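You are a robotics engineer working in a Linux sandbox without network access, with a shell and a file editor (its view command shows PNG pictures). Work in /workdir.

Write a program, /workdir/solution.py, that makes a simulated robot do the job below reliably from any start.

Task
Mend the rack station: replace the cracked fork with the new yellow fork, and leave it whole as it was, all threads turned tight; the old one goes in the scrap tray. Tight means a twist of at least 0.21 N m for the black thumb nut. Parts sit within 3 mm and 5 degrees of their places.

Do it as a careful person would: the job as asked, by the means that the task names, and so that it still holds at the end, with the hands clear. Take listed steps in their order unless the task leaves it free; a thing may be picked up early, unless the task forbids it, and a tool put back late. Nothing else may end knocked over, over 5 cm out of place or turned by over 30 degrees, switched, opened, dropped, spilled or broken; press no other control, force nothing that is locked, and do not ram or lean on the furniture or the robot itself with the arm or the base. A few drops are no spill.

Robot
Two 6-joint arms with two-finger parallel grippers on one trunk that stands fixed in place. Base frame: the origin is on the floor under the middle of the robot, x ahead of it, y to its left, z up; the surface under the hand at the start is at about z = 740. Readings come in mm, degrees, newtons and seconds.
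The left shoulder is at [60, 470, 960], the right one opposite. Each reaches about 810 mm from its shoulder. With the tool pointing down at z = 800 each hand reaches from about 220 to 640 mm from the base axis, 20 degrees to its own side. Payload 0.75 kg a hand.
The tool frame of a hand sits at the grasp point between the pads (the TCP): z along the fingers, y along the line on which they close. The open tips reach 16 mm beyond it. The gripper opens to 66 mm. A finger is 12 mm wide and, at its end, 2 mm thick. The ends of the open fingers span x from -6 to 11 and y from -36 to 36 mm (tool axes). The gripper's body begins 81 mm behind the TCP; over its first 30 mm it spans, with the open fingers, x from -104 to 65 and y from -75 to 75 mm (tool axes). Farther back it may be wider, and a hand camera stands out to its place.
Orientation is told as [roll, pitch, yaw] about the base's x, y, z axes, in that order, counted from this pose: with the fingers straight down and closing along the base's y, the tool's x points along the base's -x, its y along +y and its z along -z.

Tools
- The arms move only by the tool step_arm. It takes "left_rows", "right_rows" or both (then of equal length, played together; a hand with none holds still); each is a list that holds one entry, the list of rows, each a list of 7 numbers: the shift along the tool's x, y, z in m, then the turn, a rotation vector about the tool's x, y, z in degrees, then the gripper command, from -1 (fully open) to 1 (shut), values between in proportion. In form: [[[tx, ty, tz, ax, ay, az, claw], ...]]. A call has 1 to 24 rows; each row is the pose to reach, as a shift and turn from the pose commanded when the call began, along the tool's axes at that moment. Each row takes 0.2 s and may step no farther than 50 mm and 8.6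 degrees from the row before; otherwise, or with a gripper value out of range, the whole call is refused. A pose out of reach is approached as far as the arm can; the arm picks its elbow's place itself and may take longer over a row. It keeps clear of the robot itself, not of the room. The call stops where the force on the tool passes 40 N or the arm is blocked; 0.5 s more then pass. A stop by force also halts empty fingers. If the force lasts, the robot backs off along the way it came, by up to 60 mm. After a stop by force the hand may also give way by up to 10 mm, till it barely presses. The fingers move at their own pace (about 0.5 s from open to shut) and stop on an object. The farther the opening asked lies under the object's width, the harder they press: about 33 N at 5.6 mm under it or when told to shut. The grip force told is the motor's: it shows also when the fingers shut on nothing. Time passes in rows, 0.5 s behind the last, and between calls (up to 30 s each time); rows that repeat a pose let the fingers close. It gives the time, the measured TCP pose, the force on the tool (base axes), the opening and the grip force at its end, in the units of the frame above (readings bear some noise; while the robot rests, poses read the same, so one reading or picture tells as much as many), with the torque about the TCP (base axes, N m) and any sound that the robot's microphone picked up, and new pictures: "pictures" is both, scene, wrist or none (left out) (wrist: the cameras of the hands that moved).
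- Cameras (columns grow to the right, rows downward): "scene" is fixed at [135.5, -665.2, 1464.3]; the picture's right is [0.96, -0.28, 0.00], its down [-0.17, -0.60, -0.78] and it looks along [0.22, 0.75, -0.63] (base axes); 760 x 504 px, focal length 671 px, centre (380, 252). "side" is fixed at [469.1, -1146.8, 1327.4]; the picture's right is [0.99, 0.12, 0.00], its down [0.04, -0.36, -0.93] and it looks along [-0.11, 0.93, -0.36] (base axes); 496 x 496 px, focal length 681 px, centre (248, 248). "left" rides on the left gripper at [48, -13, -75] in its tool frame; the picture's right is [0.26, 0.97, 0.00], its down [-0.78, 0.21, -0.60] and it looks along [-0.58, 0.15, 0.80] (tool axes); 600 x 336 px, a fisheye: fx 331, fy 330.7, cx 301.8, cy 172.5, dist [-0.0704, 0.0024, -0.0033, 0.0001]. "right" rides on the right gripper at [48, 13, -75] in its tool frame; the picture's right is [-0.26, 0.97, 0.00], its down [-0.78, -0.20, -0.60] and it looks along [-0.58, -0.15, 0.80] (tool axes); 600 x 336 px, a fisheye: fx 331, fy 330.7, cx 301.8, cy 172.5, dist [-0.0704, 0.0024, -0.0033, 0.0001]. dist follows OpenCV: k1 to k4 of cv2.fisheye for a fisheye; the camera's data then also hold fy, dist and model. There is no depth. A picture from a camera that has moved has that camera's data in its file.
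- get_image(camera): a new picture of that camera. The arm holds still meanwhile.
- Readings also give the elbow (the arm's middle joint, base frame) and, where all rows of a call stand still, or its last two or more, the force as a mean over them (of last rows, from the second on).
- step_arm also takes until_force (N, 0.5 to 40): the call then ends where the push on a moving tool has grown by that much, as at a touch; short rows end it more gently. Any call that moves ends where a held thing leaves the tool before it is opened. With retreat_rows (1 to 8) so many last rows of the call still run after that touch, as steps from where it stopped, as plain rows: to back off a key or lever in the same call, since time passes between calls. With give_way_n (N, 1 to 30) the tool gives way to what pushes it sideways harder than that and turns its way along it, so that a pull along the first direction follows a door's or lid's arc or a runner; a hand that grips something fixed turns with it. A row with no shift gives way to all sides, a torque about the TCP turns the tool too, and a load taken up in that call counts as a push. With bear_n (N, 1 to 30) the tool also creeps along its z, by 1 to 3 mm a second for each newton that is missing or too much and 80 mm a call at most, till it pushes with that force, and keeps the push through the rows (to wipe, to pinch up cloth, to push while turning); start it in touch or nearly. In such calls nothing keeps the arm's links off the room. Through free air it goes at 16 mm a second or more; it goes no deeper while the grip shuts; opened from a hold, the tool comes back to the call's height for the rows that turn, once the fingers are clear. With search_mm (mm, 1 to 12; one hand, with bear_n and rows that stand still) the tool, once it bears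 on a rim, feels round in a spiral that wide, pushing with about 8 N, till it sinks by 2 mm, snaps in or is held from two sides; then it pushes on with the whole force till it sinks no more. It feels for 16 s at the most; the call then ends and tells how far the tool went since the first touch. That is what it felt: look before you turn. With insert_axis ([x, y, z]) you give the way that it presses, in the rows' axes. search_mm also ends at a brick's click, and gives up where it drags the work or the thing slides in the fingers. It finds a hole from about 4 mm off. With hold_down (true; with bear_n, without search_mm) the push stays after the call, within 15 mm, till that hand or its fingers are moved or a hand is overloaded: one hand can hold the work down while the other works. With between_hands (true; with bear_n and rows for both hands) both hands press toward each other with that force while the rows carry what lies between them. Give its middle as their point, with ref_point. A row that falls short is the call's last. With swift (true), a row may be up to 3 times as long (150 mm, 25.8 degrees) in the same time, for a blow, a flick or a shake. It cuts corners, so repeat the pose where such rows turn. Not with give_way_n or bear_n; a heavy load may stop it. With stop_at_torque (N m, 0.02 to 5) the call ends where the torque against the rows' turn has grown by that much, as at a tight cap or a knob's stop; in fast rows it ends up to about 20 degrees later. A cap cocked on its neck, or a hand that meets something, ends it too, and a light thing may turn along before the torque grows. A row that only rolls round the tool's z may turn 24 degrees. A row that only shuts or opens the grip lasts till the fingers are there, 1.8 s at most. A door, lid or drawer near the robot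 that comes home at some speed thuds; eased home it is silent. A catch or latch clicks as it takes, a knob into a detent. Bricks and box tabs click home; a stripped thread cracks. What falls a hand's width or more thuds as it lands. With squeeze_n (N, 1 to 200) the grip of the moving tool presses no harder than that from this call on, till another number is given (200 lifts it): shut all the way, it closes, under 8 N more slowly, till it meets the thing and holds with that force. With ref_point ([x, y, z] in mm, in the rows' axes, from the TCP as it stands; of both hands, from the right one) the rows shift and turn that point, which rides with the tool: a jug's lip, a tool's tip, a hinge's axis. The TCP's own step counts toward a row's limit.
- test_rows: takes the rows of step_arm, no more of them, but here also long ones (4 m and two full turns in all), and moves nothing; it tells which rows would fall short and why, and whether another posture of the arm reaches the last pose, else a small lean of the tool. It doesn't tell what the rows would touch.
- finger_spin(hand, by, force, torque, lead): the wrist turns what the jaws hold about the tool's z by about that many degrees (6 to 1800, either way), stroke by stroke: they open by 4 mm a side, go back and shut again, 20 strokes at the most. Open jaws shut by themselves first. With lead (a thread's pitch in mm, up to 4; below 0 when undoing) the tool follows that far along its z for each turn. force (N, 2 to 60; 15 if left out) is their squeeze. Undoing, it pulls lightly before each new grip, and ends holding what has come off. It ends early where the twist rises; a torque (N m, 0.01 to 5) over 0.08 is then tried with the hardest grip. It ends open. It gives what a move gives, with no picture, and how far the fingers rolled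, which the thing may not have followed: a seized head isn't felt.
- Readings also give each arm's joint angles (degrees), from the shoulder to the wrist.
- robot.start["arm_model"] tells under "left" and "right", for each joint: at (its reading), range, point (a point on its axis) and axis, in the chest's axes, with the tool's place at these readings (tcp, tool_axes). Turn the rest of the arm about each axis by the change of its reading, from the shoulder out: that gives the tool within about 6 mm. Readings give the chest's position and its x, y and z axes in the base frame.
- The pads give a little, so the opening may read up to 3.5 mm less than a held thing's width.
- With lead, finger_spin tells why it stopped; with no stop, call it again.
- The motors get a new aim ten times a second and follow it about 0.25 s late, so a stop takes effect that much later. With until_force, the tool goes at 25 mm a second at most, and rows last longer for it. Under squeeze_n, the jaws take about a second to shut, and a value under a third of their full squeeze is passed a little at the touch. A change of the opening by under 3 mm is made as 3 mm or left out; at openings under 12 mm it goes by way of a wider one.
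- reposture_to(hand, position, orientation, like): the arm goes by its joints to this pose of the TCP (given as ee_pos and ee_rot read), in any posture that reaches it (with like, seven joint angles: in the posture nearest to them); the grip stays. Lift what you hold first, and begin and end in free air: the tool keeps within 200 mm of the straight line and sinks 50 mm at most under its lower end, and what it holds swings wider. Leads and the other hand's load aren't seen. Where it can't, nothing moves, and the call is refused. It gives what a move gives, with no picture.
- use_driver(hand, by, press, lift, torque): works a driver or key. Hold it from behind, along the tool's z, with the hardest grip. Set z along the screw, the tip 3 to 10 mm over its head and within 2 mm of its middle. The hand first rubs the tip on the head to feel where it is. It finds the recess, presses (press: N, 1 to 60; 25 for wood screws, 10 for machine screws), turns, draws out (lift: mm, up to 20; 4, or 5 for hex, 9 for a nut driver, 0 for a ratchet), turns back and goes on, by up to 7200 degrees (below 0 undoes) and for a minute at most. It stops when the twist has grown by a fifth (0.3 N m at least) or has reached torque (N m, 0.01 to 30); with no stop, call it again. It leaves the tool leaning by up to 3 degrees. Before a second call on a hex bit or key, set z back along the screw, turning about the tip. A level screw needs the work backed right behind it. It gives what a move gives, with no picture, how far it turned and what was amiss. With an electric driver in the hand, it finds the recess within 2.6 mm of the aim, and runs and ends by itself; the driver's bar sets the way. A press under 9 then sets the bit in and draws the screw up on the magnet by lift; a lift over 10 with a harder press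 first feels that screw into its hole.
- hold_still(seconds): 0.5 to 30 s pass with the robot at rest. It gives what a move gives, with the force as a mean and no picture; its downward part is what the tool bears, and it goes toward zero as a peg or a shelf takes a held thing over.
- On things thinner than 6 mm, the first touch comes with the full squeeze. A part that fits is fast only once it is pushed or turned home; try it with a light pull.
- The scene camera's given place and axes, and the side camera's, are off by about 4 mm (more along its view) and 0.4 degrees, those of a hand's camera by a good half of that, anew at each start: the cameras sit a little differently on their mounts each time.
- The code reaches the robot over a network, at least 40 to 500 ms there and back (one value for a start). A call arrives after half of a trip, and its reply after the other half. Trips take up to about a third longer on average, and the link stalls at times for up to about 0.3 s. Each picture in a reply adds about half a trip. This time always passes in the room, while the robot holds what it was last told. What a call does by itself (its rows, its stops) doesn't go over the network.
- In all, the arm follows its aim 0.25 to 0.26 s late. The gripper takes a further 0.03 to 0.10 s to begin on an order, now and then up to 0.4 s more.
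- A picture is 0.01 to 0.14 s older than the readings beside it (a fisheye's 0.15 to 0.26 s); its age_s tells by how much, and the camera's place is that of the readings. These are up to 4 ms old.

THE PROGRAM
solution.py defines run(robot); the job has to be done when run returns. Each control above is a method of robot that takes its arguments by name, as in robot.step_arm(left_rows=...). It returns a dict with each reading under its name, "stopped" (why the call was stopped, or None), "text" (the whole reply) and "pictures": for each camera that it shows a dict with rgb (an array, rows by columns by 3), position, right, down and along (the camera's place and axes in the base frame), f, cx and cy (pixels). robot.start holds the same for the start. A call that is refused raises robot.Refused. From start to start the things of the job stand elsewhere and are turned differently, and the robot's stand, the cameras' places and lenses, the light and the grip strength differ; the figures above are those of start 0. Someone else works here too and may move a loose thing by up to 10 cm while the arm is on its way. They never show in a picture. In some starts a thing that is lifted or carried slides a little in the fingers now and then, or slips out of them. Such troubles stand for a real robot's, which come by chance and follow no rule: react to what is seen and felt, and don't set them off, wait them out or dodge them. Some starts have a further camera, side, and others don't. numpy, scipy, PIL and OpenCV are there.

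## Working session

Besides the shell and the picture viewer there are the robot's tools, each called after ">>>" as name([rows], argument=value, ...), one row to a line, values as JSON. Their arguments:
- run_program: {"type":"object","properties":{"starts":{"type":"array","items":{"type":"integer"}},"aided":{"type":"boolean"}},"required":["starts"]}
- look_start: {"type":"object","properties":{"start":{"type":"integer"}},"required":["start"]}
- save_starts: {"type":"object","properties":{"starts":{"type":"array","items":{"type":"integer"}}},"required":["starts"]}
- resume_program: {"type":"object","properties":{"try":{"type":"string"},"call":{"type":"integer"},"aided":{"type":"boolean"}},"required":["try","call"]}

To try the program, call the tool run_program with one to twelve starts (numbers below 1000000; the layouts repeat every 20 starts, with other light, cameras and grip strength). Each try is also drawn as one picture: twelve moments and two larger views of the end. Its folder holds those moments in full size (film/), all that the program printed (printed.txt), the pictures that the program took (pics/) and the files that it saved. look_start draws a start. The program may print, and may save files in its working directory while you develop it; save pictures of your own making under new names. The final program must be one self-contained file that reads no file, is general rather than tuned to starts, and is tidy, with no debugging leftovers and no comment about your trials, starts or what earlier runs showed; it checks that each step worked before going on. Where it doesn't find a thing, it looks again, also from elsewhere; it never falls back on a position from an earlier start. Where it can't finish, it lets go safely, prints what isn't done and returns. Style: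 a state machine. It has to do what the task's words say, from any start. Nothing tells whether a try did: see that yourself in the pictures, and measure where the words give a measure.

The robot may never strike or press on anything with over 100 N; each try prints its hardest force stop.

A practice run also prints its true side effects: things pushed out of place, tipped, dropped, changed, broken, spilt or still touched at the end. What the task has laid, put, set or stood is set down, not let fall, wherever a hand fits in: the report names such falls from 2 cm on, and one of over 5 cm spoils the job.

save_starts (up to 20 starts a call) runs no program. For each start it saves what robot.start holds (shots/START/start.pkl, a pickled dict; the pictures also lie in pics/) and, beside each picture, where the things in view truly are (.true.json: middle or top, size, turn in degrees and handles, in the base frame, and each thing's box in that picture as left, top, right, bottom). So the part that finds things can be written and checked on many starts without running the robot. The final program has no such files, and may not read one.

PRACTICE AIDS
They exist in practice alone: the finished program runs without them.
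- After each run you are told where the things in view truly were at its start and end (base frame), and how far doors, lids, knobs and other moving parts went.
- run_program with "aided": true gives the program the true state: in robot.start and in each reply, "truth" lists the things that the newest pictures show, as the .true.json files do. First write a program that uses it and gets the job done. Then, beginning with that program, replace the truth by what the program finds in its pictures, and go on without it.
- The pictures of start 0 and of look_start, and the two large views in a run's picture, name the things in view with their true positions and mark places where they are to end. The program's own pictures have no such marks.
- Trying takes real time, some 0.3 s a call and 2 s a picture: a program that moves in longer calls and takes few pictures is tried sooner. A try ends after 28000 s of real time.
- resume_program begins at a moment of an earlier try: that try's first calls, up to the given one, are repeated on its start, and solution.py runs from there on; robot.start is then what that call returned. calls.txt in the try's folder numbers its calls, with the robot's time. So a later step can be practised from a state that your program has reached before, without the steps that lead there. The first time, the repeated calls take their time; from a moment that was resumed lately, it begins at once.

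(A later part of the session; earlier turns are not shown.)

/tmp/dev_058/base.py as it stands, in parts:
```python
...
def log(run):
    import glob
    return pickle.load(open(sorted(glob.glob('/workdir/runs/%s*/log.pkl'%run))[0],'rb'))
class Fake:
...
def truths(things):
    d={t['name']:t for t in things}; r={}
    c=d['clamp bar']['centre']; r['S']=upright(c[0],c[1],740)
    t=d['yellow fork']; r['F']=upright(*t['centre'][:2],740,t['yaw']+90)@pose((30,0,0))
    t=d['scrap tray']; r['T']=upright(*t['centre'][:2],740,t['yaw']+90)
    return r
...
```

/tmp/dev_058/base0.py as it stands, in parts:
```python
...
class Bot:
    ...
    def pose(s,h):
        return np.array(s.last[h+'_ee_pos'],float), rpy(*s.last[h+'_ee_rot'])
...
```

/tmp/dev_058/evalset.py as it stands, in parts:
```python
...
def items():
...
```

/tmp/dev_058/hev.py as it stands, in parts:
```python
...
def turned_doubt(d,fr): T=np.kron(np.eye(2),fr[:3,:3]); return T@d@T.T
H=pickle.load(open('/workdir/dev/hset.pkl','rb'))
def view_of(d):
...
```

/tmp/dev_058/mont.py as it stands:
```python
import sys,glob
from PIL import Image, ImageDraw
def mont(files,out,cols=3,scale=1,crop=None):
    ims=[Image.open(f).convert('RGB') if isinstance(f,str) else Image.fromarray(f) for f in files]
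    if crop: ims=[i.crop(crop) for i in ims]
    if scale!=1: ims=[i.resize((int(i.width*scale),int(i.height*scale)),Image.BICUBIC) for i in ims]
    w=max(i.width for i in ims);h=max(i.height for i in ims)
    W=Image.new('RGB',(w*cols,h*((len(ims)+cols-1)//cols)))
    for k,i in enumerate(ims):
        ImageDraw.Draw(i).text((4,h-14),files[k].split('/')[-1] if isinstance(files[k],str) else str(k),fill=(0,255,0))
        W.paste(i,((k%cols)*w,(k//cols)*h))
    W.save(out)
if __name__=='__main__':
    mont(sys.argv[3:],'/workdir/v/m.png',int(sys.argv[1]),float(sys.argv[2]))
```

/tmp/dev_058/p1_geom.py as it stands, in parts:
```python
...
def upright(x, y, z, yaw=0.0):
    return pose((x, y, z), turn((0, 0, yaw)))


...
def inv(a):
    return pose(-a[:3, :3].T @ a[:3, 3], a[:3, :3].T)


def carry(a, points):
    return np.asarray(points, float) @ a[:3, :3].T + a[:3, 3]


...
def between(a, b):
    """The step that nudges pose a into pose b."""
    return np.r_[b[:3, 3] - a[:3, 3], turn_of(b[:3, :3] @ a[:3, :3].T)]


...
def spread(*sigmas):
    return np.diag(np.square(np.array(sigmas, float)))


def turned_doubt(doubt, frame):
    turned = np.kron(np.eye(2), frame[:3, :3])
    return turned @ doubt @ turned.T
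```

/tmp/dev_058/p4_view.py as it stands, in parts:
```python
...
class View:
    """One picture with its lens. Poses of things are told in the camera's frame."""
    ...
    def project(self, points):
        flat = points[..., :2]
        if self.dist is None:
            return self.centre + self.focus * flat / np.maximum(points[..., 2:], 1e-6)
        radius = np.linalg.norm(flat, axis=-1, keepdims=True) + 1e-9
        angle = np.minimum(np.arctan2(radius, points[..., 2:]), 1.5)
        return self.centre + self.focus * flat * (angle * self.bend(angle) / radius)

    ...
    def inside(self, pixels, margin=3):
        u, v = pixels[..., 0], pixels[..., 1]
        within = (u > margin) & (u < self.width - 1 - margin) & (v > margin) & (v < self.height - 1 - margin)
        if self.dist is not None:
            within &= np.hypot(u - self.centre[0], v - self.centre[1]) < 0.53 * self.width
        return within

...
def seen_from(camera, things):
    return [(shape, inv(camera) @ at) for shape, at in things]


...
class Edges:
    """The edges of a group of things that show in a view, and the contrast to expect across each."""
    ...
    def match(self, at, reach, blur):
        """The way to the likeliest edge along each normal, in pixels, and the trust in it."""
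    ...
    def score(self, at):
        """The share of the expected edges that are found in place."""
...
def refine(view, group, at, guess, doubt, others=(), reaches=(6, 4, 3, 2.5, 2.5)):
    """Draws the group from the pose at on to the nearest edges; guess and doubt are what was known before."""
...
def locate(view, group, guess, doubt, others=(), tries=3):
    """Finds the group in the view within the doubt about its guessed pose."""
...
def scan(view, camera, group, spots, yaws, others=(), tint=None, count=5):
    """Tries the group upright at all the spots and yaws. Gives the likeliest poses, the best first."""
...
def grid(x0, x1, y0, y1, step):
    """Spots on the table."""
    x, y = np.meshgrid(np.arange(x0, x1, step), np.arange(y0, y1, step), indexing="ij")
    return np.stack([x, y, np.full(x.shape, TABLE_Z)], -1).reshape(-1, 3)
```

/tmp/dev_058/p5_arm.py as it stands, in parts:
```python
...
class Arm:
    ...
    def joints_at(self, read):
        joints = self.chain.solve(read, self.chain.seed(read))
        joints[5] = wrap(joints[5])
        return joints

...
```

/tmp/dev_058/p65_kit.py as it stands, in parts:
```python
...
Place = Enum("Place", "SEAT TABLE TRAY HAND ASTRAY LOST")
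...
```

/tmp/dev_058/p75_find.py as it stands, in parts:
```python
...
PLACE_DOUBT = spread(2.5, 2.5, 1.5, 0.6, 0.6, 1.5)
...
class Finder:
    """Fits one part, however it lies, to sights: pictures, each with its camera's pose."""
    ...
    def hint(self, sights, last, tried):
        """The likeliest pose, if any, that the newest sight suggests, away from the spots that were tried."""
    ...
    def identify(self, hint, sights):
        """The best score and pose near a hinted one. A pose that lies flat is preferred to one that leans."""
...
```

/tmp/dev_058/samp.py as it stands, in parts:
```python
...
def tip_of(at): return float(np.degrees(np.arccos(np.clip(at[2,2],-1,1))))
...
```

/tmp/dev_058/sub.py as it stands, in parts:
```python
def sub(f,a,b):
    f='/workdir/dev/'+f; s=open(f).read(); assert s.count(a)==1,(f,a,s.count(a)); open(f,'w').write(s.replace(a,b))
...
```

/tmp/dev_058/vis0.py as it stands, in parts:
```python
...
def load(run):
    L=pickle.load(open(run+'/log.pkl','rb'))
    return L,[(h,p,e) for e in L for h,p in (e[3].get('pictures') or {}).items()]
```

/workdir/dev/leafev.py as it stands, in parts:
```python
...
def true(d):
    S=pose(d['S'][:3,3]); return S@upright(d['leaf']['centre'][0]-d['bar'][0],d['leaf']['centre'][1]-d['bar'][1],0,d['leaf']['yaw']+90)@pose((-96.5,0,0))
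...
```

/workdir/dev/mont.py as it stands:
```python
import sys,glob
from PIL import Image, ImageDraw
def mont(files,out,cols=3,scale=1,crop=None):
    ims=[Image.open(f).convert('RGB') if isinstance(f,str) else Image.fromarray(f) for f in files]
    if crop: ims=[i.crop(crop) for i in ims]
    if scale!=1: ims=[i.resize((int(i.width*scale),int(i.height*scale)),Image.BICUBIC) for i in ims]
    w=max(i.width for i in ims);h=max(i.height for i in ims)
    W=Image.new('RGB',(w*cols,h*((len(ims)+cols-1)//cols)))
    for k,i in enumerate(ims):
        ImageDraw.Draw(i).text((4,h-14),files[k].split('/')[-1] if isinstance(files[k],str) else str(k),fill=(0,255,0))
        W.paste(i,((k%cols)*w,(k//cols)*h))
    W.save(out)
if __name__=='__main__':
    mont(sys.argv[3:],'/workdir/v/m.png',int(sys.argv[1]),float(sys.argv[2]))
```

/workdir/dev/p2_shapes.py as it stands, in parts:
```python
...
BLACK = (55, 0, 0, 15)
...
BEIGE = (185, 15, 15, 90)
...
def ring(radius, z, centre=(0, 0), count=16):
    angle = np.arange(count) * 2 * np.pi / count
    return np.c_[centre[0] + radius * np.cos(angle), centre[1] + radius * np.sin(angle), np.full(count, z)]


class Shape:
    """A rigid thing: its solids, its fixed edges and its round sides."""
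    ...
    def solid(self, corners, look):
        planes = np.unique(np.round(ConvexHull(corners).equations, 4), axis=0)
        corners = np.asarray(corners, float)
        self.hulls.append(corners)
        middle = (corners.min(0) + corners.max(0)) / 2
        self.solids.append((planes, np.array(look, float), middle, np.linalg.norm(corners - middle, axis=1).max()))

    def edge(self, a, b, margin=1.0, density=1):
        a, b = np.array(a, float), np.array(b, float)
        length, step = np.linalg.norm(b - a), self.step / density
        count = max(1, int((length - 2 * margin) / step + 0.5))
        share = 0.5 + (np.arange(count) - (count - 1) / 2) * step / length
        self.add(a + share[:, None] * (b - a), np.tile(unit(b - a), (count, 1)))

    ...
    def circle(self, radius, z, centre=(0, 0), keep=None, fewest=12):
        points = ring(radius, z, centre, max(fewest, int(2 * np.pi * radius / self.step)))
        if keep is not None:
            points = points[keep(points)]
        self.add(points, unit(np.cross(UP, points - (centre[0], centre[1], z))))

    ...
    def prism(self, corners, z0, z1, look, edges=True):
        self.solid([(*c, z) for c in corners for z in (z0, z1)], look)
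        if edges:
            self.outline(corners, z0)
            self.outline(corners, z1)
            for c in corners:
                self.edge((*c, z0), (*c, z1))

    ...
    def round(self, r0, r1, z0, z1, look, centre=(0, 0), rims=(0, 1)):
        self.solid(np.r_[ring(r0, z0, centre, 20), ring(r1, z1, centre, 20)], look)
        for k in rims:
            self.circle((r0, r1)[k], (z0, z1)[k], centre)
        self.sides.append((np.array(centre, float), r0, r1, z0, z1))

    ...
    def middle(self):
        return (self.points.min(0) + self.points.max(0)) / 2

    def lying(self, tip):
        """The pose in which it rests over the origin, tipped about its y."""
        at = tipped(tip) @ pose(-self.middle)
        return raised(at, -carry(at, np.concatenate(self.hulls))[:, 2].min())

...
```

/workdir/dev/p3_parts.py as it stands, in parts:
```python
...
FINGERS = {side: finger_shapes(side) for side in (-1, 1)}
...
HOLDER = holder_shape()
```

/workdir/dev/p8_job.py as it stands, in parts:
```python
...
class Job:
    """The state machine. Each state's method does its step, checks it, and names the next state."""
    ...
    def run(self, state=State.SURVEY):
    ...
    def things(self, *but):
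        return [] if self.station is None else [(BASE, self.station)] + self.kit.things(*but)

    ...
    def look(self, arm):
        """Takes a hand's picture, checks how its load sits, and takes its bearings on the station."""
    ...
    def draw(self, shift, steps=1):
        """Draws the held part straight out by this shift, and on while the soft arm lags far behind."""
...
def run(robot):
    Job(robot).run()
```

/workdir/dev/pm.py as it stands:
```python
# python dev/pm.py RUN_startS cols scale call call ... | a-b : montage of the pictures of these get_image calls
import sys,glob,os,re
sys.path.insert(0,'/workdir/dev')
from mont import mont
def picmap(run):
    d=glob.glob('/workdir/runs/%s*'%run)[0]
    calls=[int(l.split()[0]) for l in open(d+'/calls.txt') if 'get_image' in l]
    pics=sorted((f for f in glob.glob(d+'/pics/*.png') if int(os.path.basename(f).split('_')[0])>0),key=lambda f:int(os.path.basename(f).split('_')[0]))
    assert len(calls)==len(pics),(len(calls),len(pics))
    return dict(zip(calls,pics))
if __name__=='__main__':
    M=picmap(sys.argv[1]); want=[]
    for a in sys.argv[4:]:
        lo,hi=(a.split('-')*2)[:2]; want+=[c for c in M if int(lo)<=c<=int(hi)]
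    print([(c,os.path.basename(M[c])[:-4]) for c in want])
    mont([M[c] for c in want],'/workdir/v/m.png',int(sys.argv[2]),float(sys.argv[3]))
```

```bash
cd /workdir
cat dev/p2_shapes.py | sed -n 1,139p; cat dev/ov.py dev/sev.py dev/samp.py | cut -c1-260; python - <<'E'
import pickle
L=pickle.load(open('/workdir/runs/057_start71/log.pkl','rb'))
print([t for t in L[637][2]['truth'] if 'holder' in t['name']])
E
```

```text
# --------------------------------------------------------------------------
# Shapes: convex solids that hide things, and the edges that show in pictures
# --------------------------------------------------------------------------

# Rough looks of the materials: brightness, yellowness, redness, and how far the brightness may be off.
BLACK = (55, 0, 0, 15)
WHITE = (215, -5, 0, 15)
STEEL = (140, -3, 0, 60)
DARK_STEEL = (100, 0, 0, 30)
OCHRE = (120, 90, 40, 30)
YELLOW = (200, 160, 25, 30)
BEIGE = (185, 15, 15, 90)
OLIVE = (115, 20, 10, 20)
RED = (105, 60, 140, 20)
PAPER = (250, 5, 0, 20)
GROUND = (170, 0, 0, 35)
GLARE = (250, 0, 0, 20)


def ring(radius, z, centre=(0, 0), count=16):
    angle = np.arange(count) * 2 * np.pi / count
    return np.c_[centre[0] + radius * np.cos(angle), centre[1] + radius * np.sin(angle), np.full(count, z)]


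class Shape:
    """A rigid thing: its solids, its fixed edges and its round sides."""

    def __init__(self, step=2.0):
        self.step = step
        self.solids = []
        self.hulls = []
        self.sides = []
        self.points = np.zeros((0, 3))
        self.tangents = np.zeros((0, 3))

    def solid(self, corners, look):
        planes = np.unique(np.round(ConvexHull(corners).equations, 4), axis=0)
        corners = np.asarray(corners, float)
        self.hulls.append(corners)
        middle = (corners.min(0) + corners.max(0)) / 2
        self.solids.append((planes, np.array(look, float), middle, np.linalg.norm(corners - middle, axis=1).max()))

    def edge(self, a, b, margin=1.0, density=1):
        a, b = np.array(a, float), np.array(b, float)
        length, step = np.linalg.norm(b - a), self.step / density
        count = max(1, int((length - 2 * margin) / step + 0.5))
        share = 0.5 + (np.arange(count) - (count - 1) / 2) * step / length
        self.add(a + share[:, None] * (b - a), np.tile(unit(b - a), (count, 1)))

    def add(self, points, tangents):
        self.points = np.r_[self.points, points]
        self.tangents = np.r_[self.tangents, tangents]

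    def circle(self, radius, z, centre=(0, 0), keep=None, fewest=12):
        points = ring(radius, z, centre, max(fewest, int(2 * np.pi * radius / self.step)))
        if keep is not None:
            points = points[keep(points)]
        self.add(points, unit(np.cross(UP, points - (centre[0], centre[1], z))))

    def outline(self, corners, z, closed=True):
        for a, b in zip(corners, corners[1:] + corners[:1] if closed else corners[1:]):
            self.edge((*a, z), (*b, z))

    def prism(self, corners, z0, z1, look, edges=True):
        self.solid([(*c, z) for c in corners for z in (z0, z1)], look)
        if edges:
            self.outline(corners, z0)
            self.outline(corners, z1)
            for c in corners:
                self.edge((*c, z0), (*c, z1))

    def box(self, x0, x1, y0, y1, z0, z1, look, edges=True):
        self.prism([(x0, y0), (x1, y0), (x1, y1), (x0, y1)], z0, z1, look, edges)

    def round(self, r0, r1, z0, z1, look, centre=(0, 0), rims=(0, 1)):
        self.solid(np.r_[ring(r0, z0, centre, 20), ring(r1, z1, centre, 20)], look)
        for k in rims:
            self.circle((r0, r1)[k], (z0, z1)[k], centre)
        self.sides.append((np.array(centre, float), r0, r1, z0, z1))

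    def spot(self, radius, z, centre, look):
        """The mouth of a hole in a level face."""
        self.solid(np.r_[ring(radius, z + 0.02, centre), ring(radius, z + 0.04, centre)], look)
        self.circle(radius, z + 0.04, centre, fewest=int(2 * radius ** 2))

    @property
    def middle(self):
        return (self.points.min(0) + self.points.max(0)) / 2

    def lying(self, tip):
        """The pose in which it rests over the origin, tipped about its y."""
        at = tipped(tip) @ pose(-self.middle)
        return raised(at, -carry(at, np.concatenate(self.hulls))[:, 2].min())

    def edges_from(self, eye):
        """All edge points and their directions, with the outlines of round sides as seen from eye."""
        points, tangents = [self.points], [self.tangents]
        for centre, r0, r1, z0, z1 in self.sides:
            slope = (r1 - r0) / (z1 - z0)
            offset = eye[:2] - centre
            cosine = (r0 + slope * (eye[2] - z0)) / (np.linalg.norm(offset) + 1e-9)
            if abs(cosine) >= 0.98:
                continue
            count = max(1, int((z1 - z0) / self.step))
            share = (np.arange(count)[:, None] + 0.5) / count
            for sign in (-1, 1):
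                angle = np.arctan2(offset[1], offset[0]) + sign * np.arccos(cosine)
                out = np.array([np.cos(angle), np.sin(angle)])
                a, b = np.r_[centre + r0 * out, z0], np.r_[centre + r1 * out, z1]
                points.append(a + share * (b - a))
                tangents.append(np.tile(unit(b - a), (count, 1)))
        return np.concatenate(points), np.concatenate(tangents)

    def holds(self, points, depth):
        """Whether any of the points lies this deep inside."""
        return any(np.any((points @ planes[:, :3].T + planes[:, 3]).max(1) < -depth) for planes, *_ in self.solids)

    def hit(self, eye, rays, shrink, up):
        """For rays from eye: the distance to the nearest solid, and the look of the face that is met."""
        depth = np.full(len(rays), np.inf)
        looks = np.zeros((len(rays), 4))
        rise = np.zeros(len(rays))
        for planes, look, middle, radius in self.solids:
            along = rays @ (middle - eye)
            near = np.flatnonzero(np.sum((middle - eye) ** 2) - along ** 2 < radius ** 2)
            if not len(near):
                continue
            slope = rays[near] @ planes[:, :3].T
            slope[np.abs(slope) < 1e-9] = 1e-9
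            reach = -(planes[:, :3] @ eye + planes[:, 3] + shrink) / slope
            entries = np.where(slope < 0, reach, -np.inf)
            enter = entries.max(1)
            met = (enter < np.where(slope > 0, reach, np.inf).min(1)) & (enter > 0) & (enter < depth[near])
            depth[near[met]] = enter[met]
            looks[near[met]] = look
            rise[near[met]] = planes[entries[met].argmax(1), :3] @ up
        return depth, looks * (0.75 + 0.25 * rise[:, None])


# ov.py RUN cols scale call[:name]... : replays from the snapshot before and draws guess (red) and fit (green)
import sys; exec(open('/workdir/dev/base.py').read())
class Done(BaseException): pass
def fits_at(run,call):
    import glob
    old=pickle.load(open(sorted(glob.glob('/workdir/runs/%s*/snaps.pkl'%run))[0],'rb')); k=max(c for c in old['snaps'] if c<call)
    J,st=job_at(run,k); L=log(run); n=[k]; F=J.robot; F.Refused=Done; got=[]
    def nxt(name):
        def f(**kw):
            n[0]+=1
            if n[0]>call: raise Done()
            assert L[n[0]][0]==name,('desync',n[0]); return L[n[0]][2]
        return f
    F.get_image=nxt('get_image'); F.step_arm=nxt('step_arm')
    g=globals(); keep=g['locate']
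    def loc(view,group,guess,doubt,others=(),**kw):
        r=keep(view,group,guess,doubt,others,**kw)
        if n[0]==call: got.append(dict(view=view,group=group,guess=guess,doubt=doubt,others=others,fit=r,name={BASE:'base',NUT:'nut',BAR:'bar',OLD_FORK:'old',NEW_FORK:'new',HOLDER:'holder',TRAY:'tray'}[group[0][0]]))
        return r
    g['locate']=loc
    try:
        state=State[st]
        while True: state=getattr(J,state.name.lower())()
    except (Done,Setback): pass
    g['locate']=keep
    return got
def overlay(d,sc=1.5):
    v=d['view']; it=[]
    for at,col in ((d['guess'],(255,0,0)),(d['fit'].at,(0,255,0))):
        E=Edges(v,d['group'],at,d['others']); it.append((v.project(carry(at,E.points)),col))
    im=draw(v,it,sc); cv2.putText(im,'%s %.2f'%(d['name'],d['fit'].score),(3,18),0,.6,(0,255,0),2); return im
if __name__=='__main__':
    ims=[]
    for a in sys.argv[3:]:
        run,call,nm=a.split(':'); ds=[d for d in fits_at(run,int(call)) if d['name']==nm]; d=max(ds,key=lambda d:d['fit'].score)
        ims.append(overlay(d,float(sys.argv[2]))); print(a,d['fit'].score,np.sqrt(np.diag(d['doubt'])),between(d['guess'],d['fit'].at))
    mont(ims,'v/m.png',int(sys.argv[1]))
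import sys; exec(open('/workdir/dev/samp.py').read())
from multiprocessing import Pool
S=samples()
def one(i):
    s=S[i]; J,p,V=setup(s); F=Finder(p,J.kit,J.station); t0=time.time(); m=true_mid(s)
    flat=F.identify(pose(m+np.random.default_rng(i).normal(0,6,3)-p.shape.middle),V['near']); loose=[]
    def d(e): return '%.2f tip %3.0f err %4.1f'%(e[0],tip_of(e[1]),np.linalg.norm(carry(e[1],p.shape.middle)-m))
    if p.shape is HOLDER and s['truth']['tilt']<3:
        ty=s['truth']['yaw']+90; return '%d yaw %s'%(i,[('%.2f'%e[0],round(wrap(yaw_of(e[1])-ty,180))) for e in flat[:7]]),[flat[0][1]]
    rival=[e for e in flat if abs(tip_of(e[1])-tip_of(flat[0][1]))>30]
    return '%2d %-7s true %3d | flat %s | rival %s %s| %.0fs'%(i,p.name.split()[-1],s['truth']['tilt'],d(flat[0]) if flat else '-',d(rival[0]) if rival else '-','' if flat and abs(wrap(tip_of(flat[0][1])-s['truth']['tilt'],180 if p.shape is BAR else 360))<12 e
if __name__=='__main__':
    cv2.setNumThreads(1); idx=[int(a) for a in sys.argv[1:]] or range(len(S)); R={}
    for i,(l,r) in zip(idx,Pool(2).imap(one,idx)): print(l,flush=True); R[i]=r
    pickle.dump(R,open('/workdir/dev/sev.pkl','wb'))
exec(open('/workdir/dev/base.py').read()); exec(open('/workdir/dev/p8_job.py').read())
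import glob,time
TN={'the cracked fork':'cracked fork','the yellow fork':'yellow fork','the clamp bar':'clamp bar','the right nut':'black thumb nut','the left nut':'black thumb nut','the tool holder':'empty tool holder','the scrap tray':'scrap tray'}
def build():
    out=[]
    for f in sorted(glob.glob('/workdir/runs/03[789]*/samples.pkl')+glob.glob('/workdir/runs/04*/samples.pkl')):
        run=f.split('/')[-2]; L=log(run); J=Job(Fake(L[0][2]))
        for s in pickle.load(open(f,'rb')):
            vs=[]
            for kind,n,cam,_ in s['views']:
                (h,p),=L[n][2]['pictures'].items(); gap=[e[2][h+'_finger_gap'] for e in L[:n+1] if h+'_finger_gap' in e[2]]
                vs.append((kind,n,cam,p,None if h=='scene' else (J.arms[h=='right'].mount,gap[-1])))
            s['views']=vs; s['run']=run; s['ground']=s['ground'].astype(np.float16); out.append(s)
    pickle.dump(out,open('/workdir/dev/samples.pkl','wb'))
def samples(): return pickle.load(open('/workdir/dev/samples.pkl','rb'))
def setup(s):
    J=Job.__new__(Job); J.kit=Kit(); J.station=s['station']; J.ground=s['ground'].astype(np.float32); J.move=None
    for p,(n,pl,at) in zip(J.kit.all,s['known']): p.place,p.at=Place[pl],at
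    V={}
    for kind,n,cam,p,m in s['views']:
        v=View(p); v.n=n
        if m: v.blockers=[(sh,inv(m[0])@pl) for sh,pl in fingers(m[1])]
        V.setdefault(kind,[]).append((v,cam))
    return J,[p for p in J.kit.all if p.name==s['part']][0],V
def true_mid(s,t=None): return carry(s['station']@inv(s['S0']),(t or s['truth'])['centre'])
def tip_of(at): return float(np.degrees(np.arccos(np.clip(at[2,2],-1,1))))
if sys.argv[0].endswith('samp.py'):
    build()
    for i,s in enumerate(samples()): print(i,s['run'],s['part'],carry(inv(s['S0']),s['truth']['centre']).astype(int),int(s['truth']['tilt']),[v[1] for v in s['views'] if v[0]=='near'])
[{'name': 'empty tool holder', 'centre': [325.0, 32.0, 763.0], 'size': [47.0, 42.0, 125.0], 'yaw': -33.0, 'tilt': 90, 'foot_top_z': [738.0, 789.0]}]
```

```bash
cd /workdir && cat > dev/fin.py <<'E'
# sights of a try of the final build, rebuilt from its pictures
exec(open('/workdir/dev/samp.py').read().split("if sys.argv[0]")[0])
import json
sys.path.insert(0,'/workdir/dev'); from pm import picmap
def load_pic(f):
    p=json.load(open(f[:-4]+'.json')); p['rgb']=cv2.imread(f)[...,::-1]; return p
class Fin:
    def __init__(s,run):
        s.M=picmap(run); n=run.split('start')[1]; s.start=pickle.load(open('/workdir/shots/%s/start.pkl'%n,'rb'))
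        s.T=truths([t for f in glob.glob('/workdir/shots/%s/pics/*.true.json'%n) for t in (lambda d:d if isinstance(d,list) else d['things'])(json.load(open(f)))])
        s.J=J=Job(Fake(s.start)); J.station=s.T['S']; J.kit.tray.place,J.kit.tray.at=Place.TABLE,s.T['T']
        s.nominal={a.side:inv(a.read)@View(s.start['pictures'][a.side]).told for a in J.arms}
    def seat(s,*parts):
        for p in parts: p.place,p.at=Place.SEAT,s.J.station@p.seat
    def feed(s,call,gap=66.):
        f=s.M[call]; side=f[:-4].split('_')[-1]; p=load_pic(f); J=s.J
        if side=='scene': v=View(p); return v,v.told
        arm=J.arms[side=='right']; arm.read=View(p).told@inv(s.nominal[side]); arm.joints=arm.joints_at(arm.read); arm.gap=gap
        J.robot.get_image=lambda camera:{'pictures':{side:p}}
        return J.look(arm),arm.camera
def show(sight,part,at,others,sc=1.5,col=(0,255,0),crop=None):
    v,c=sight; E=Edges(v,part.group,inv(c)@at,seen_from(c,others)); px=v.project(carry(inv(c)@at,E.points))
    if len(px)<8: return draw(v,[],sc)
    way,q=E.match(inv(c)@at,2.5,.8); good=np.minimum(q*2,1)*np.exp(-.5*(way/1.2)**2)>.45
    im=draw(v,[(px[good],col),(px[~good],(255,0,0))],sc)
    if crop:
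        m=(px.mean(0)*sc).astype(int); im=np.ascontiguousarray(cv2.copyMakeBorder(im,crop,crop,crop,crop,0)[m[1]:m[1]+2*crop,m[0]:m[0]+2*crop])
    cv2.putText(im,'%.2f/%d'%(E.score(inv(c)@at),len(px)),(3,18),0,.6,(0,255,0),2); return im
E
cat > /tmp/a.py <<'E'
exec(open('/workdir/dev/fin.py').read())
F=Fin('073_start120'); J=F.J; k=J.kit; F.seat(k.new_fork,k.bar,*k.nuts); k.old_fork.place,k.old_fork.at=Place.TRAY,upright(438,-212,744,0)@pose((30,0,0))
k.holder.at=J.station@k.holder.seat@pose((-70,0,10))
for c in (613,615,617,619): F.feed(c,44)
S={c:F.feed(c) for c in (723,725,727,729,731)}
fi=Finder(k.holder,k,J.station)
h=fi.hint([S[723]],k.holder.at,[]); print(k.holder.middle(h),tip_of(h))
near=[S[727],S[729],S[731]]
sc,at=fi.identify(h,near); print(sc,k.holder.middle(at),tip_of(at),at[2,:3])
mont([show(s,k.holder,at,fi.others,2.5,crop=230) for s in near],'/workdir/v/m.png',3)
k.holder.place=Place.LOST
for c in (739,741,749,753,764,779,781,783): F.feed(c)
S=[F.feed(c) for c in (804,806)]
for p in (k.new_fork,k.bar,*k.nuts):
    print(p.name,['%.2f/%d'%(f.score,f.count) for f in [locate(v,p.group,inv(c)@p.at,turned_doubt(PLACE_DOUBT,inv(c)),seen_from(c,J.things(p))) for v,c in S]])
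E
python /tmp/a.py
```

```text
[406.39 191.59 759.31] 89.40223426804806
0.5579309177151806 [404.76 190.23 757.93] 89.3808365315687 [-1.    0.    0.01]
the yellow fork ['0.59/35', '0.65/106']
the clamp bar ['0.44/42', '0.35/189']
the right nut ['0.00/0', '0.76/62']
the left nut ['0.63/96', '0.77/80']
```

View /workdir/v/m.png

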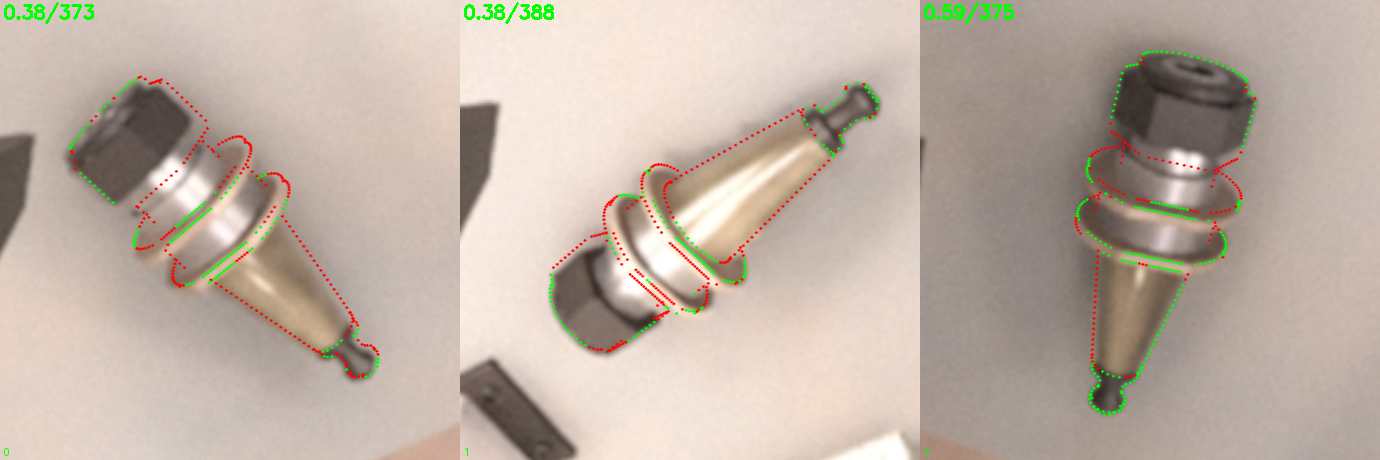

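```bash
cd /workdir && cat > dev/lyset.py <<'E'
exec(open('/workdir/dev/fin.py').read())
out=[]
for run,a,b in (('043_start41',40,330),('050_start65',622,690),('057_start71',635,716),('042_start44',0,9999),('042_start48',0,9999),('051_start',0,0)):
    try: L=log(run)
    except Exception as e: continue
    n=0
    for i in range(a,min(b,len(L))):
        if not L[i] or L[i][0]!='get_image': continue
        (h,p),=L[i][2]['pictures'].items(); t=[t for t in L[i][2].get('truth',[]) if 'holder' in t['name']]
        if h=='scene' or not t or not 85<t[0]['tilt']<95 or not 755<t[0]['centre'][2]<768: continue
        v=View(p); c=v.told; m=carry(inv(c),t[0]['centre'])
        if not(150<np.linalg.norm(m)<290 and v.inside(v.project(m),60)): continue
        v.blockers=seen_from(inv(np.eye(4)),[])
        x,y,_=t[0]['centre']; lie=HOLDER.lying(90)
        fits=[locate(v,[(HOLDER,pose(-HOLDER.middle))],inv(c)@at@lie@pose(HOLDER.middle),turned_doubt(spread(5,5,5,4,4,5),inv(c))) for at in scan(v,c,[(HOLDER,lie)],grid(x-25,x+26,y-25,y+26,3),range(0,360,10),count=3)]
        f=max(fits,key=lambda f:f.score)
        if f.score>.42 and n<7: n+=1; out.append((run,i,p,f.at@pose(-HOLDER.middle),f.score)); print(run,i,'%.2f'%f.score,f.count,flush=True)
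F=Fin('073_start120')
for i in (727,729,731,749,751,753):
    p=load_pic(F.M[i]); v=View(p); c=v.told; x,y=405,190; lie=HOLDER.lying(90)
    fits=[locate(v,[(HOLDER,pose(-HOLDER.middle))],inv(c)@at@lie@pose(HOLDER.middle),turned_doubt(spread(5,5,5,4,4,5),inv(c))) for at in scan(v,c,[(HOLDER,lie)],grid(x-25,x+26,y-25,y+26,3),range(0,360,10),count=3)]
    if fits:
        f=max(fits,key=lambda f:f.score); print(i,f.score)
        if f.score>.42: out.append(('120',i,p,f.at@pose(-HOLDER.middle),f.score))
pickle.dump(out,open('/workdir/dev/lyset.pkl','wb'))
class P: group=[(HOLDER,pose())]
mont([show((View(p),pose()),P,at,[],2.2,crop=150) for _,_,p,at,_ in out[::max(1,len(out)//15)][:15]],'/workdir/v/m.png',5)
E
time python dev/lyset.py | tr '\n' ';'
```

```text
043_start41 62 0.60 378;043_start41 64 0.63 395;043_start41 71 0.50 353;043_start41 136 0.48 408;043_start41 139 0.62 375;043_start41 141 0.48 401;043_start41 143 0.61 377;050_start65 636 0.58 348;050_start65 638 0.66 395;050_start65 641 0.63 380;050_start65 648 0.48 373;050_start65 681 0.60 340;057_start71 653 0.48 375;057_start71 659 0.52 377;057_start71 671 0.53 375;057_start71 677 0.54 331;042_start44 58 0.53 350;042_start44 127 0.53 371;042_start48 97 0.48 390;727 0.5967393968211018;729 0.5636018598860988;731 0.6068779633568505;751 0.6220784551211412;753 0.2987797332360141;
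real	0m52.270s
user	0m52.136s
sys	0m1.503s
```

View /workdir/v/m.png

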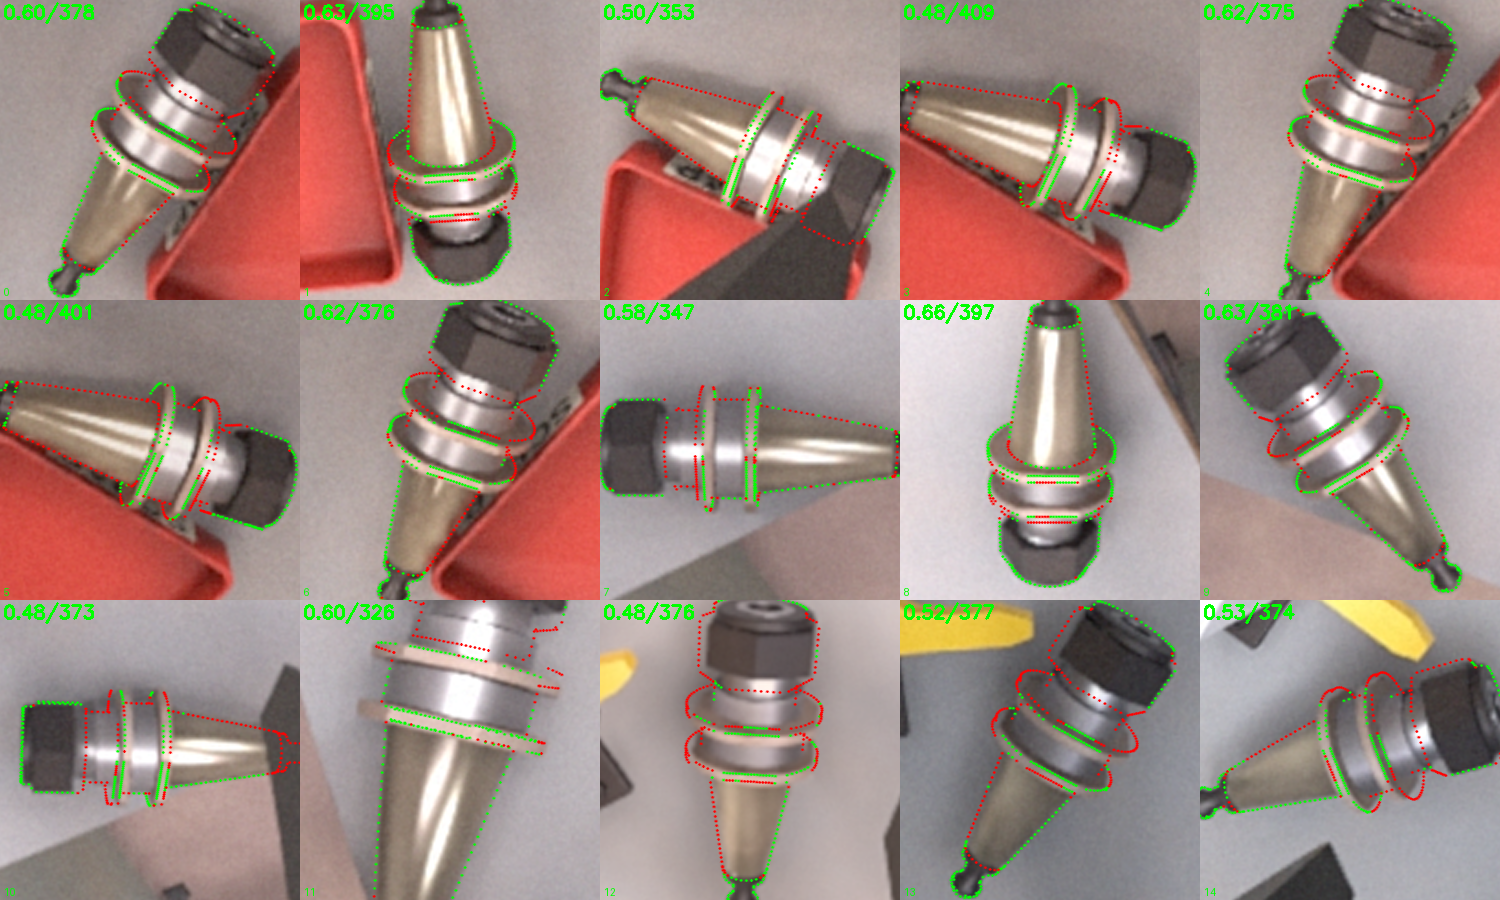

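```bash
cd /workdir && cat dev/hev3.py | cut -c1-250 | head -20; python - <<'E'
import pickle
exec(open('/workdir/dev/fin.py').read())
for f in ('holder_items','hset'):
    try:
        d=pickle.load(open('/workdir/dev/%s.pkl'%f,'rb')); print(f,len(d),[type(x).__name__ for x in d[0]] if not isinstance(d[0],dict) else d[0].keys())
    except Exception as e: print(f,e)
E
```

```text
__name__='m'
exec(open('/workdir/dev/hev.py').read())
def three(i):
    d=H[i]; v=view_of(d); back=inv(d['cam']); ty=yaw_of(d['true']); W=d['cam']@d['at']; off=np.random.default_rng(i).uniform(0,180); R=[]
    for a in np.arange(0,180,12)+off:
        g=d['at']@rolled(a); f=refine(v,[(HOLDER,pose())],g,g,turned_doubt(spread(.5,.5,.5,.2,.2,6),back),G(d['others']))
        R.append((f.score,wrap(yaw_of(d['cam']@f.at)-ty,180)))
    R=np.array(R); b=R[R[:,0].argmax()]; ok=np.abs(R[:,1])<10
    return i,b[1],R[ok,0].max()-R[~ok,0].max(),np.linalg.norm(d['at'][:3,3])
I=[i for i,d in enumerate(H) if d['who']=='confirm' and d['t']['tilt']<2 and d['true'][2,3]<755]
R=np.array([three(i) for i in I])
for a,b in ((0,175),(175,235),(235,400)):
    r=R[(R[:,3]>=a)&(R[:,3]<b)]; print(a,b,len(r),'|err| 50/90/max',np.percentile(np.abs(r[:,1]),[50,90,100]),'margin 0/10/50',np.round(np.percentile(r[:,2],[0,10,50]),3).tolist())
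holder_items 14 ['str', 'int', 'View', 'ndarray', 'ndarray', 'float64']
hset 275 dict_keys(['run', 'call', 'who', 'group', 'guess', 'doubt', 'others', 'blockers', 'at', 'score', 'count', 'cam', 'pic', 't', 'true', 'S'])
```

```bash
cd /workdir && cat dev/hev.py | cut -c1-220 | head -12; cat > dev/calh3.py <<'E'
exec(open('/workdir/dev/fin.py').read())
from multiprocessing import Pool
LY=[(View(p),at) for _,_,p,at,_ in pickle.load(open('/workdir/dev/lyset.pkl','rb'))]
H=pickle.load(open('/workdir/dev/hset.pkl','rb'))
UP_=[(View(d['pic']),d['at']@d['group'][0][1]) for d in H if d['who']=='confirm' and d['t']['tilt']<2 and d['true'][2,3]<755 and np.linalg.norm(d['at'][:3,3])>150][::4][:14]
P0=dict(h0=4.2,h1=24.,hr=19.75,nr=15.4,neck=14.,a0=35.3,a1=37.8,b0=52.3,b1=55.,fr=23.4,flat=21.1,gr=18.,c0=16.,c1=8.65,cz=104.5,neckl=100.,conel=115.)
def make(p):
    shape=Shape(); rim=np.clip(ring(p['fr'],0,count=24),(-p['flat'],-30,0),(p['flat'],30,0))
    for z0,z1 in ((p['a0'],p['a1']),(p['b0'],p['b1'])):
        shape.solid(np.r_[rim+(0,0,z0),rim+(0,0,z1)],BEIGE)
        for z in (z0,z1):
            shape.circle(p['fr'],z,keep=lambda q:np.abs(q[:,0])<20.5)
            for x in (-p['flat'],p['flat']): shape.edge((x,-10,z),(x,10,z),density=2)
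    steel=(p['neckl'],0,0,30)
    shape.round(p['nr'],p['nr'],0,p['h0'],BLACK,rims=(0,))
    shape.prism([(y,x) for x,y,_ in ring(p['hr'],0,count=6)],p['h0'],p['h1'],BLACK)
    shape.round(p['neck'],p['neck'],p['h1'],p['a0'],steel,rims=())
    shape.round(p['gr'],p['gr'],p['a1'],p['b0'],steel,rims=())
    shape.round(p['c0'],p['c1'],p['b1'],p['cz'],(p['conel'],20,10,20))
    shape.round(7.95,7.95,p['cz'],108.1,BLACK,rims=(1,)); shape.round(4.1,4.1,108.1,117.2,BLACK,rims=()); shape.round(4.1,6.1,117.2,119.8,BLACK,rims=()); shape.round(6.1,6.1,119.8,121.9,BLACK); shape.round(6.1,3.7,121.9,125,BLACK,rims=(1,))
    return shape
C=pose((0,0,62.5))
def ev(p,keep=False):
    sh=make(p); r=[]
    for S in (LY,UP_):
        fs=[refine(v,[(sh,inv(C))],at@C,at@C,spread(2,2,4,3,3,3),reaches=(3,2.5,2.5)) for v,at in S]
        r.append(np.mean([f.score for f in fs]))
        if keep: S[:]=[(v,f.at@inv(C)) for (v,_),f in zip(S,fs)]
    return r
cv2.setNumThreads(1)
p=dict(P0); print(len(LY),len(UP_),ev(p,True))
for rnd,steps in enumerate(((-3,-1.5,-.6,.6,1.5),(-.8,-.4,.4,.8))):
    for k in p:
        cs=[p]+[{**p,k:p[k]+s*(15 if k[-1]=='l' else 1)} for s in steps if k in('h1','h0','neck','neckl','conel') or abs(s)<2]
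        with Pool(2) as pool: rs=pool.map(ev,cs)
        b=int(np.argmax([a+b+(.002 if i==0 else 0) for i,(a,b) in enumerate(rs)]))
        if b: p=cs[b]; print(k,round(p[k],2),np.round(ev(p,True),3).tolist(),flush=True)
E
time python dev/calh3.py 2>&1 | tail -30
```

```text
import sys,multiprocessing as mp
exec(open('/workdir/dev/base.py').read()); cv2.setNumThreads(1)
for a in sys.argv[1:]: exec(open(a).read())
def G(g): return [(FINGERS[k[0]][k[1]] if isinstance(k,tuple) else globals()[k],a) for k,a in g]
def turned_doubt(d,fr): T=np.kron(np.eye(2),fr[:3,:3]); return T@d@T.T
H=pickle.load(open('/workdir/dev/hset.pkl','rb'))
def view_of(d):
    v=View(d['pic']); v.blockers=G(d['blockers']); return v
def one(i):
    d=H[i]; v=view_of(d); back=inv(d['cam']); ty=yaw_of(d['true']); W=d['cam']@d['guess']; off=(-4,4)[i%2]
    g=back@nudge(W,np.r_[0,0,0,0,0,wrap(ty-yaw_of(W),180)+off])
    f=locate(v,[(HOLDER,pose())],g,d['doubt']+turned_doubt(spread(0,0,0,0,0,6),back),G(d['others']))
23 14 [np.float64(0.5602441377021651), np.float64(0.7707341914806053)]
h1 21.0 [0.575, 0.772]
neck 15.5 [0.58, 0.772]
a0 36.8 [0.607, 0.778]
b0 51.7 [0.625, 0.778]
cz 103.0 [0.631, 0.781]
neckl 109.0 [0.634, 0.781]
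conel 137.5 [0.643, 0.789]
h1 20.2 [0.651, 0.789]
fr 23.0 [0.654, 0.788]
conel 149.5 [0.667, 0.786]
real	0m54.655s
user	1m25.693s
sys	0m2.484s
```

```bash
cd /workdir && python - <<'E'
s=open('/workdir/dev/calh3.py').read().split("p=dict(P0); print")[0]
exec(s)
p={**P0,'h1':20.4,'neck':15.5,'a0':36.8,'b0':51.7,'cz':103.,'neckl':109.,'conel':140.,'fr':23.}
ev(p,True);print(ev(p,True))
for d in (dict(a1=38.6),dict(a1=39.4),dict(a0=37.2,a1=40.),dict(a0=36.5,a1=40.),dict(b0=52.,b1=55.),dict(b0=52.3),dict(cz=104.5),dict(cz=103.8),dict(fr=23.4),dict(conel=125.)):
    print(d,np.round(ev({**p,**d}),3).tolist())
def G(g): return [(FINGERS[k[0]][k[1]] if isinstance(k,tuple) else globals()[k],a) for k,a in g]
from collections import Counter; print(Counter(d['who'] for d in H))
for q in (p,{**p,'b0':52.3,'cz':104.5,'fr':23.4,'conel':115.},{**p,'b0':52.,'cz':104.5,'fr':23.4,'conel':130.,'a1':39.4}):
  new=make(q); print(np.round(ev(q),3).tolist())
  for who in set(d['who'] for d in H):
    D=[];S=[]
    for d in [d for d in H if d['who']==who][::3]:
        v=View(d['pic']); v.blockers=G(d['blockers']); pl=d['group'][0][1]
        a,b=(refine(v,[(sh,pl)],d['at'],d['guess'],d['doubt'],G(d['others']),reaches=(3,2.5,2.5)) for sh in (HOLDER,new))
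        g=pose((0,0,45)); D.append(between(pose(),inv(a.at@pl@g)@b.at@pl@g)); S.append((a.score,b.score))
    print(' ',who,len(D),np.mean(S,0).round(3).tolist(),'mean',np.mean(D,0).round(2).tolist(),'rms',np.sqrt(np.mean(np.square(D),0)).round(2).tolist())
E
```

```text
[np.float64(0.6538922290711363), np.float64(0.7873329802498218)]
{'a1': 38.6} [0.627, 0.786]
{'a1': 39.4} [0.642, 0.784]
{'a0': 37.2, 'a1': 40.0} [0.668, 0.783]
{'a0': 36.5, 'a1': 40.0} [0.657, 0.781]
{'b0': 52.0, 'b1': 55.0} [0.645, 0.786]
{'b0': 52.3} [0.633, 0.785]
{'cz': 104.5} [0.645, 0.78]
{'cz': 103.8} [0.651, 0.784]
{'fr': 23.4} [0.65, 0.786]
{'conel': 125.0} [0.646, 0.789]
Counter({'confirm': 155, '<genexpr>': 120})
[0.654, 0.787]
  <genexpr> 40 [0.597, 0.612] mean [-0.05, -0.02, 0.1, -0.03, 0.02, -0.0] rms [0.12, 0.15, 0.11, 0.12, 0.09, 0.01]
  confirm 52 [0.741, 0.738] mean [-0.05, -0.06, 0.31, -0.02, 0.01, -0.01] rms [0.1, 0.17, 0.43, 0.05, 0.04, 0.05]
[0.616, 0.776]
  <genexpr> 40 [0.597, 0.614] mean [-0.01, 0.0, 0.01, 0.0, 0.03, 0.0] rms [0.11, 0.11, 0.04, 0.11, 0.09, 0.01]
  confirm 52 [0.741, 0.75] mean [0.0, 0.01, 0.0, 0.0, 0.0, -0.0] rms [0.02, 0.02, 0.01, 0.01, 0.01, 0.03]
[0.614, 0.785]
  <genexpr> 40 [0.597, 0.63] mean [-0.03, -0.01, 0.04, -0.02, 0.03, -0.0] rms [0.09, 0.09, 0.05, 0.09, 0.09, 0.01]
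  confirm 52 [0.741, 0.754] mean [-0.02, -0.01, 0.03, -0.0, 0.01, -0.01] rms [0.06, 0.05, 0.06, 0.02, 0.02, 0.03]
```

```bash
cd /workdir && python - <<'E'
exec(open('/workdir/dev/sub.py').read())
print(open('/workdir/dev/sub.py').read())
E
rm -rf /tmp/dev_073; mkdir /tmp/dev_073; cp dev/p*.py /tmp/dev_073/; python dev/pm.py 073_start127 4 0.62 270-289 292-326
```

```text
def sub(f,a,b):
    f='/workdir/dev/'+f; s=open(f).read(); assert s.count(a)==1,(f,a,s.count(a)); open(f,'w').write(s.replace(a,b))
def cut(f,a,b,new):
    f='/workdir/dev/'+f; s=open(f).read(); assert s.count(a)==1,(f,a,s.count(a)); i=s.index(a); j=s.index(b,i) if b else len(s); open(f,'w').write(s[:i]+new+s[j:])

[(271, '311_right'), (273, '313_right'), (277, '318_right'), (279, '320_right'), (286, '327_right'), (288, '329_right'), (294, '337_right'), (297, '340_right'), (301, '345_left'), (305, '349_right'), (307, '351_right'), (311, '356_left'), (315, '360_right'), (319, '365_left'), (321, '367_left'), (323, '369_left'), (326, '372_right')]
```

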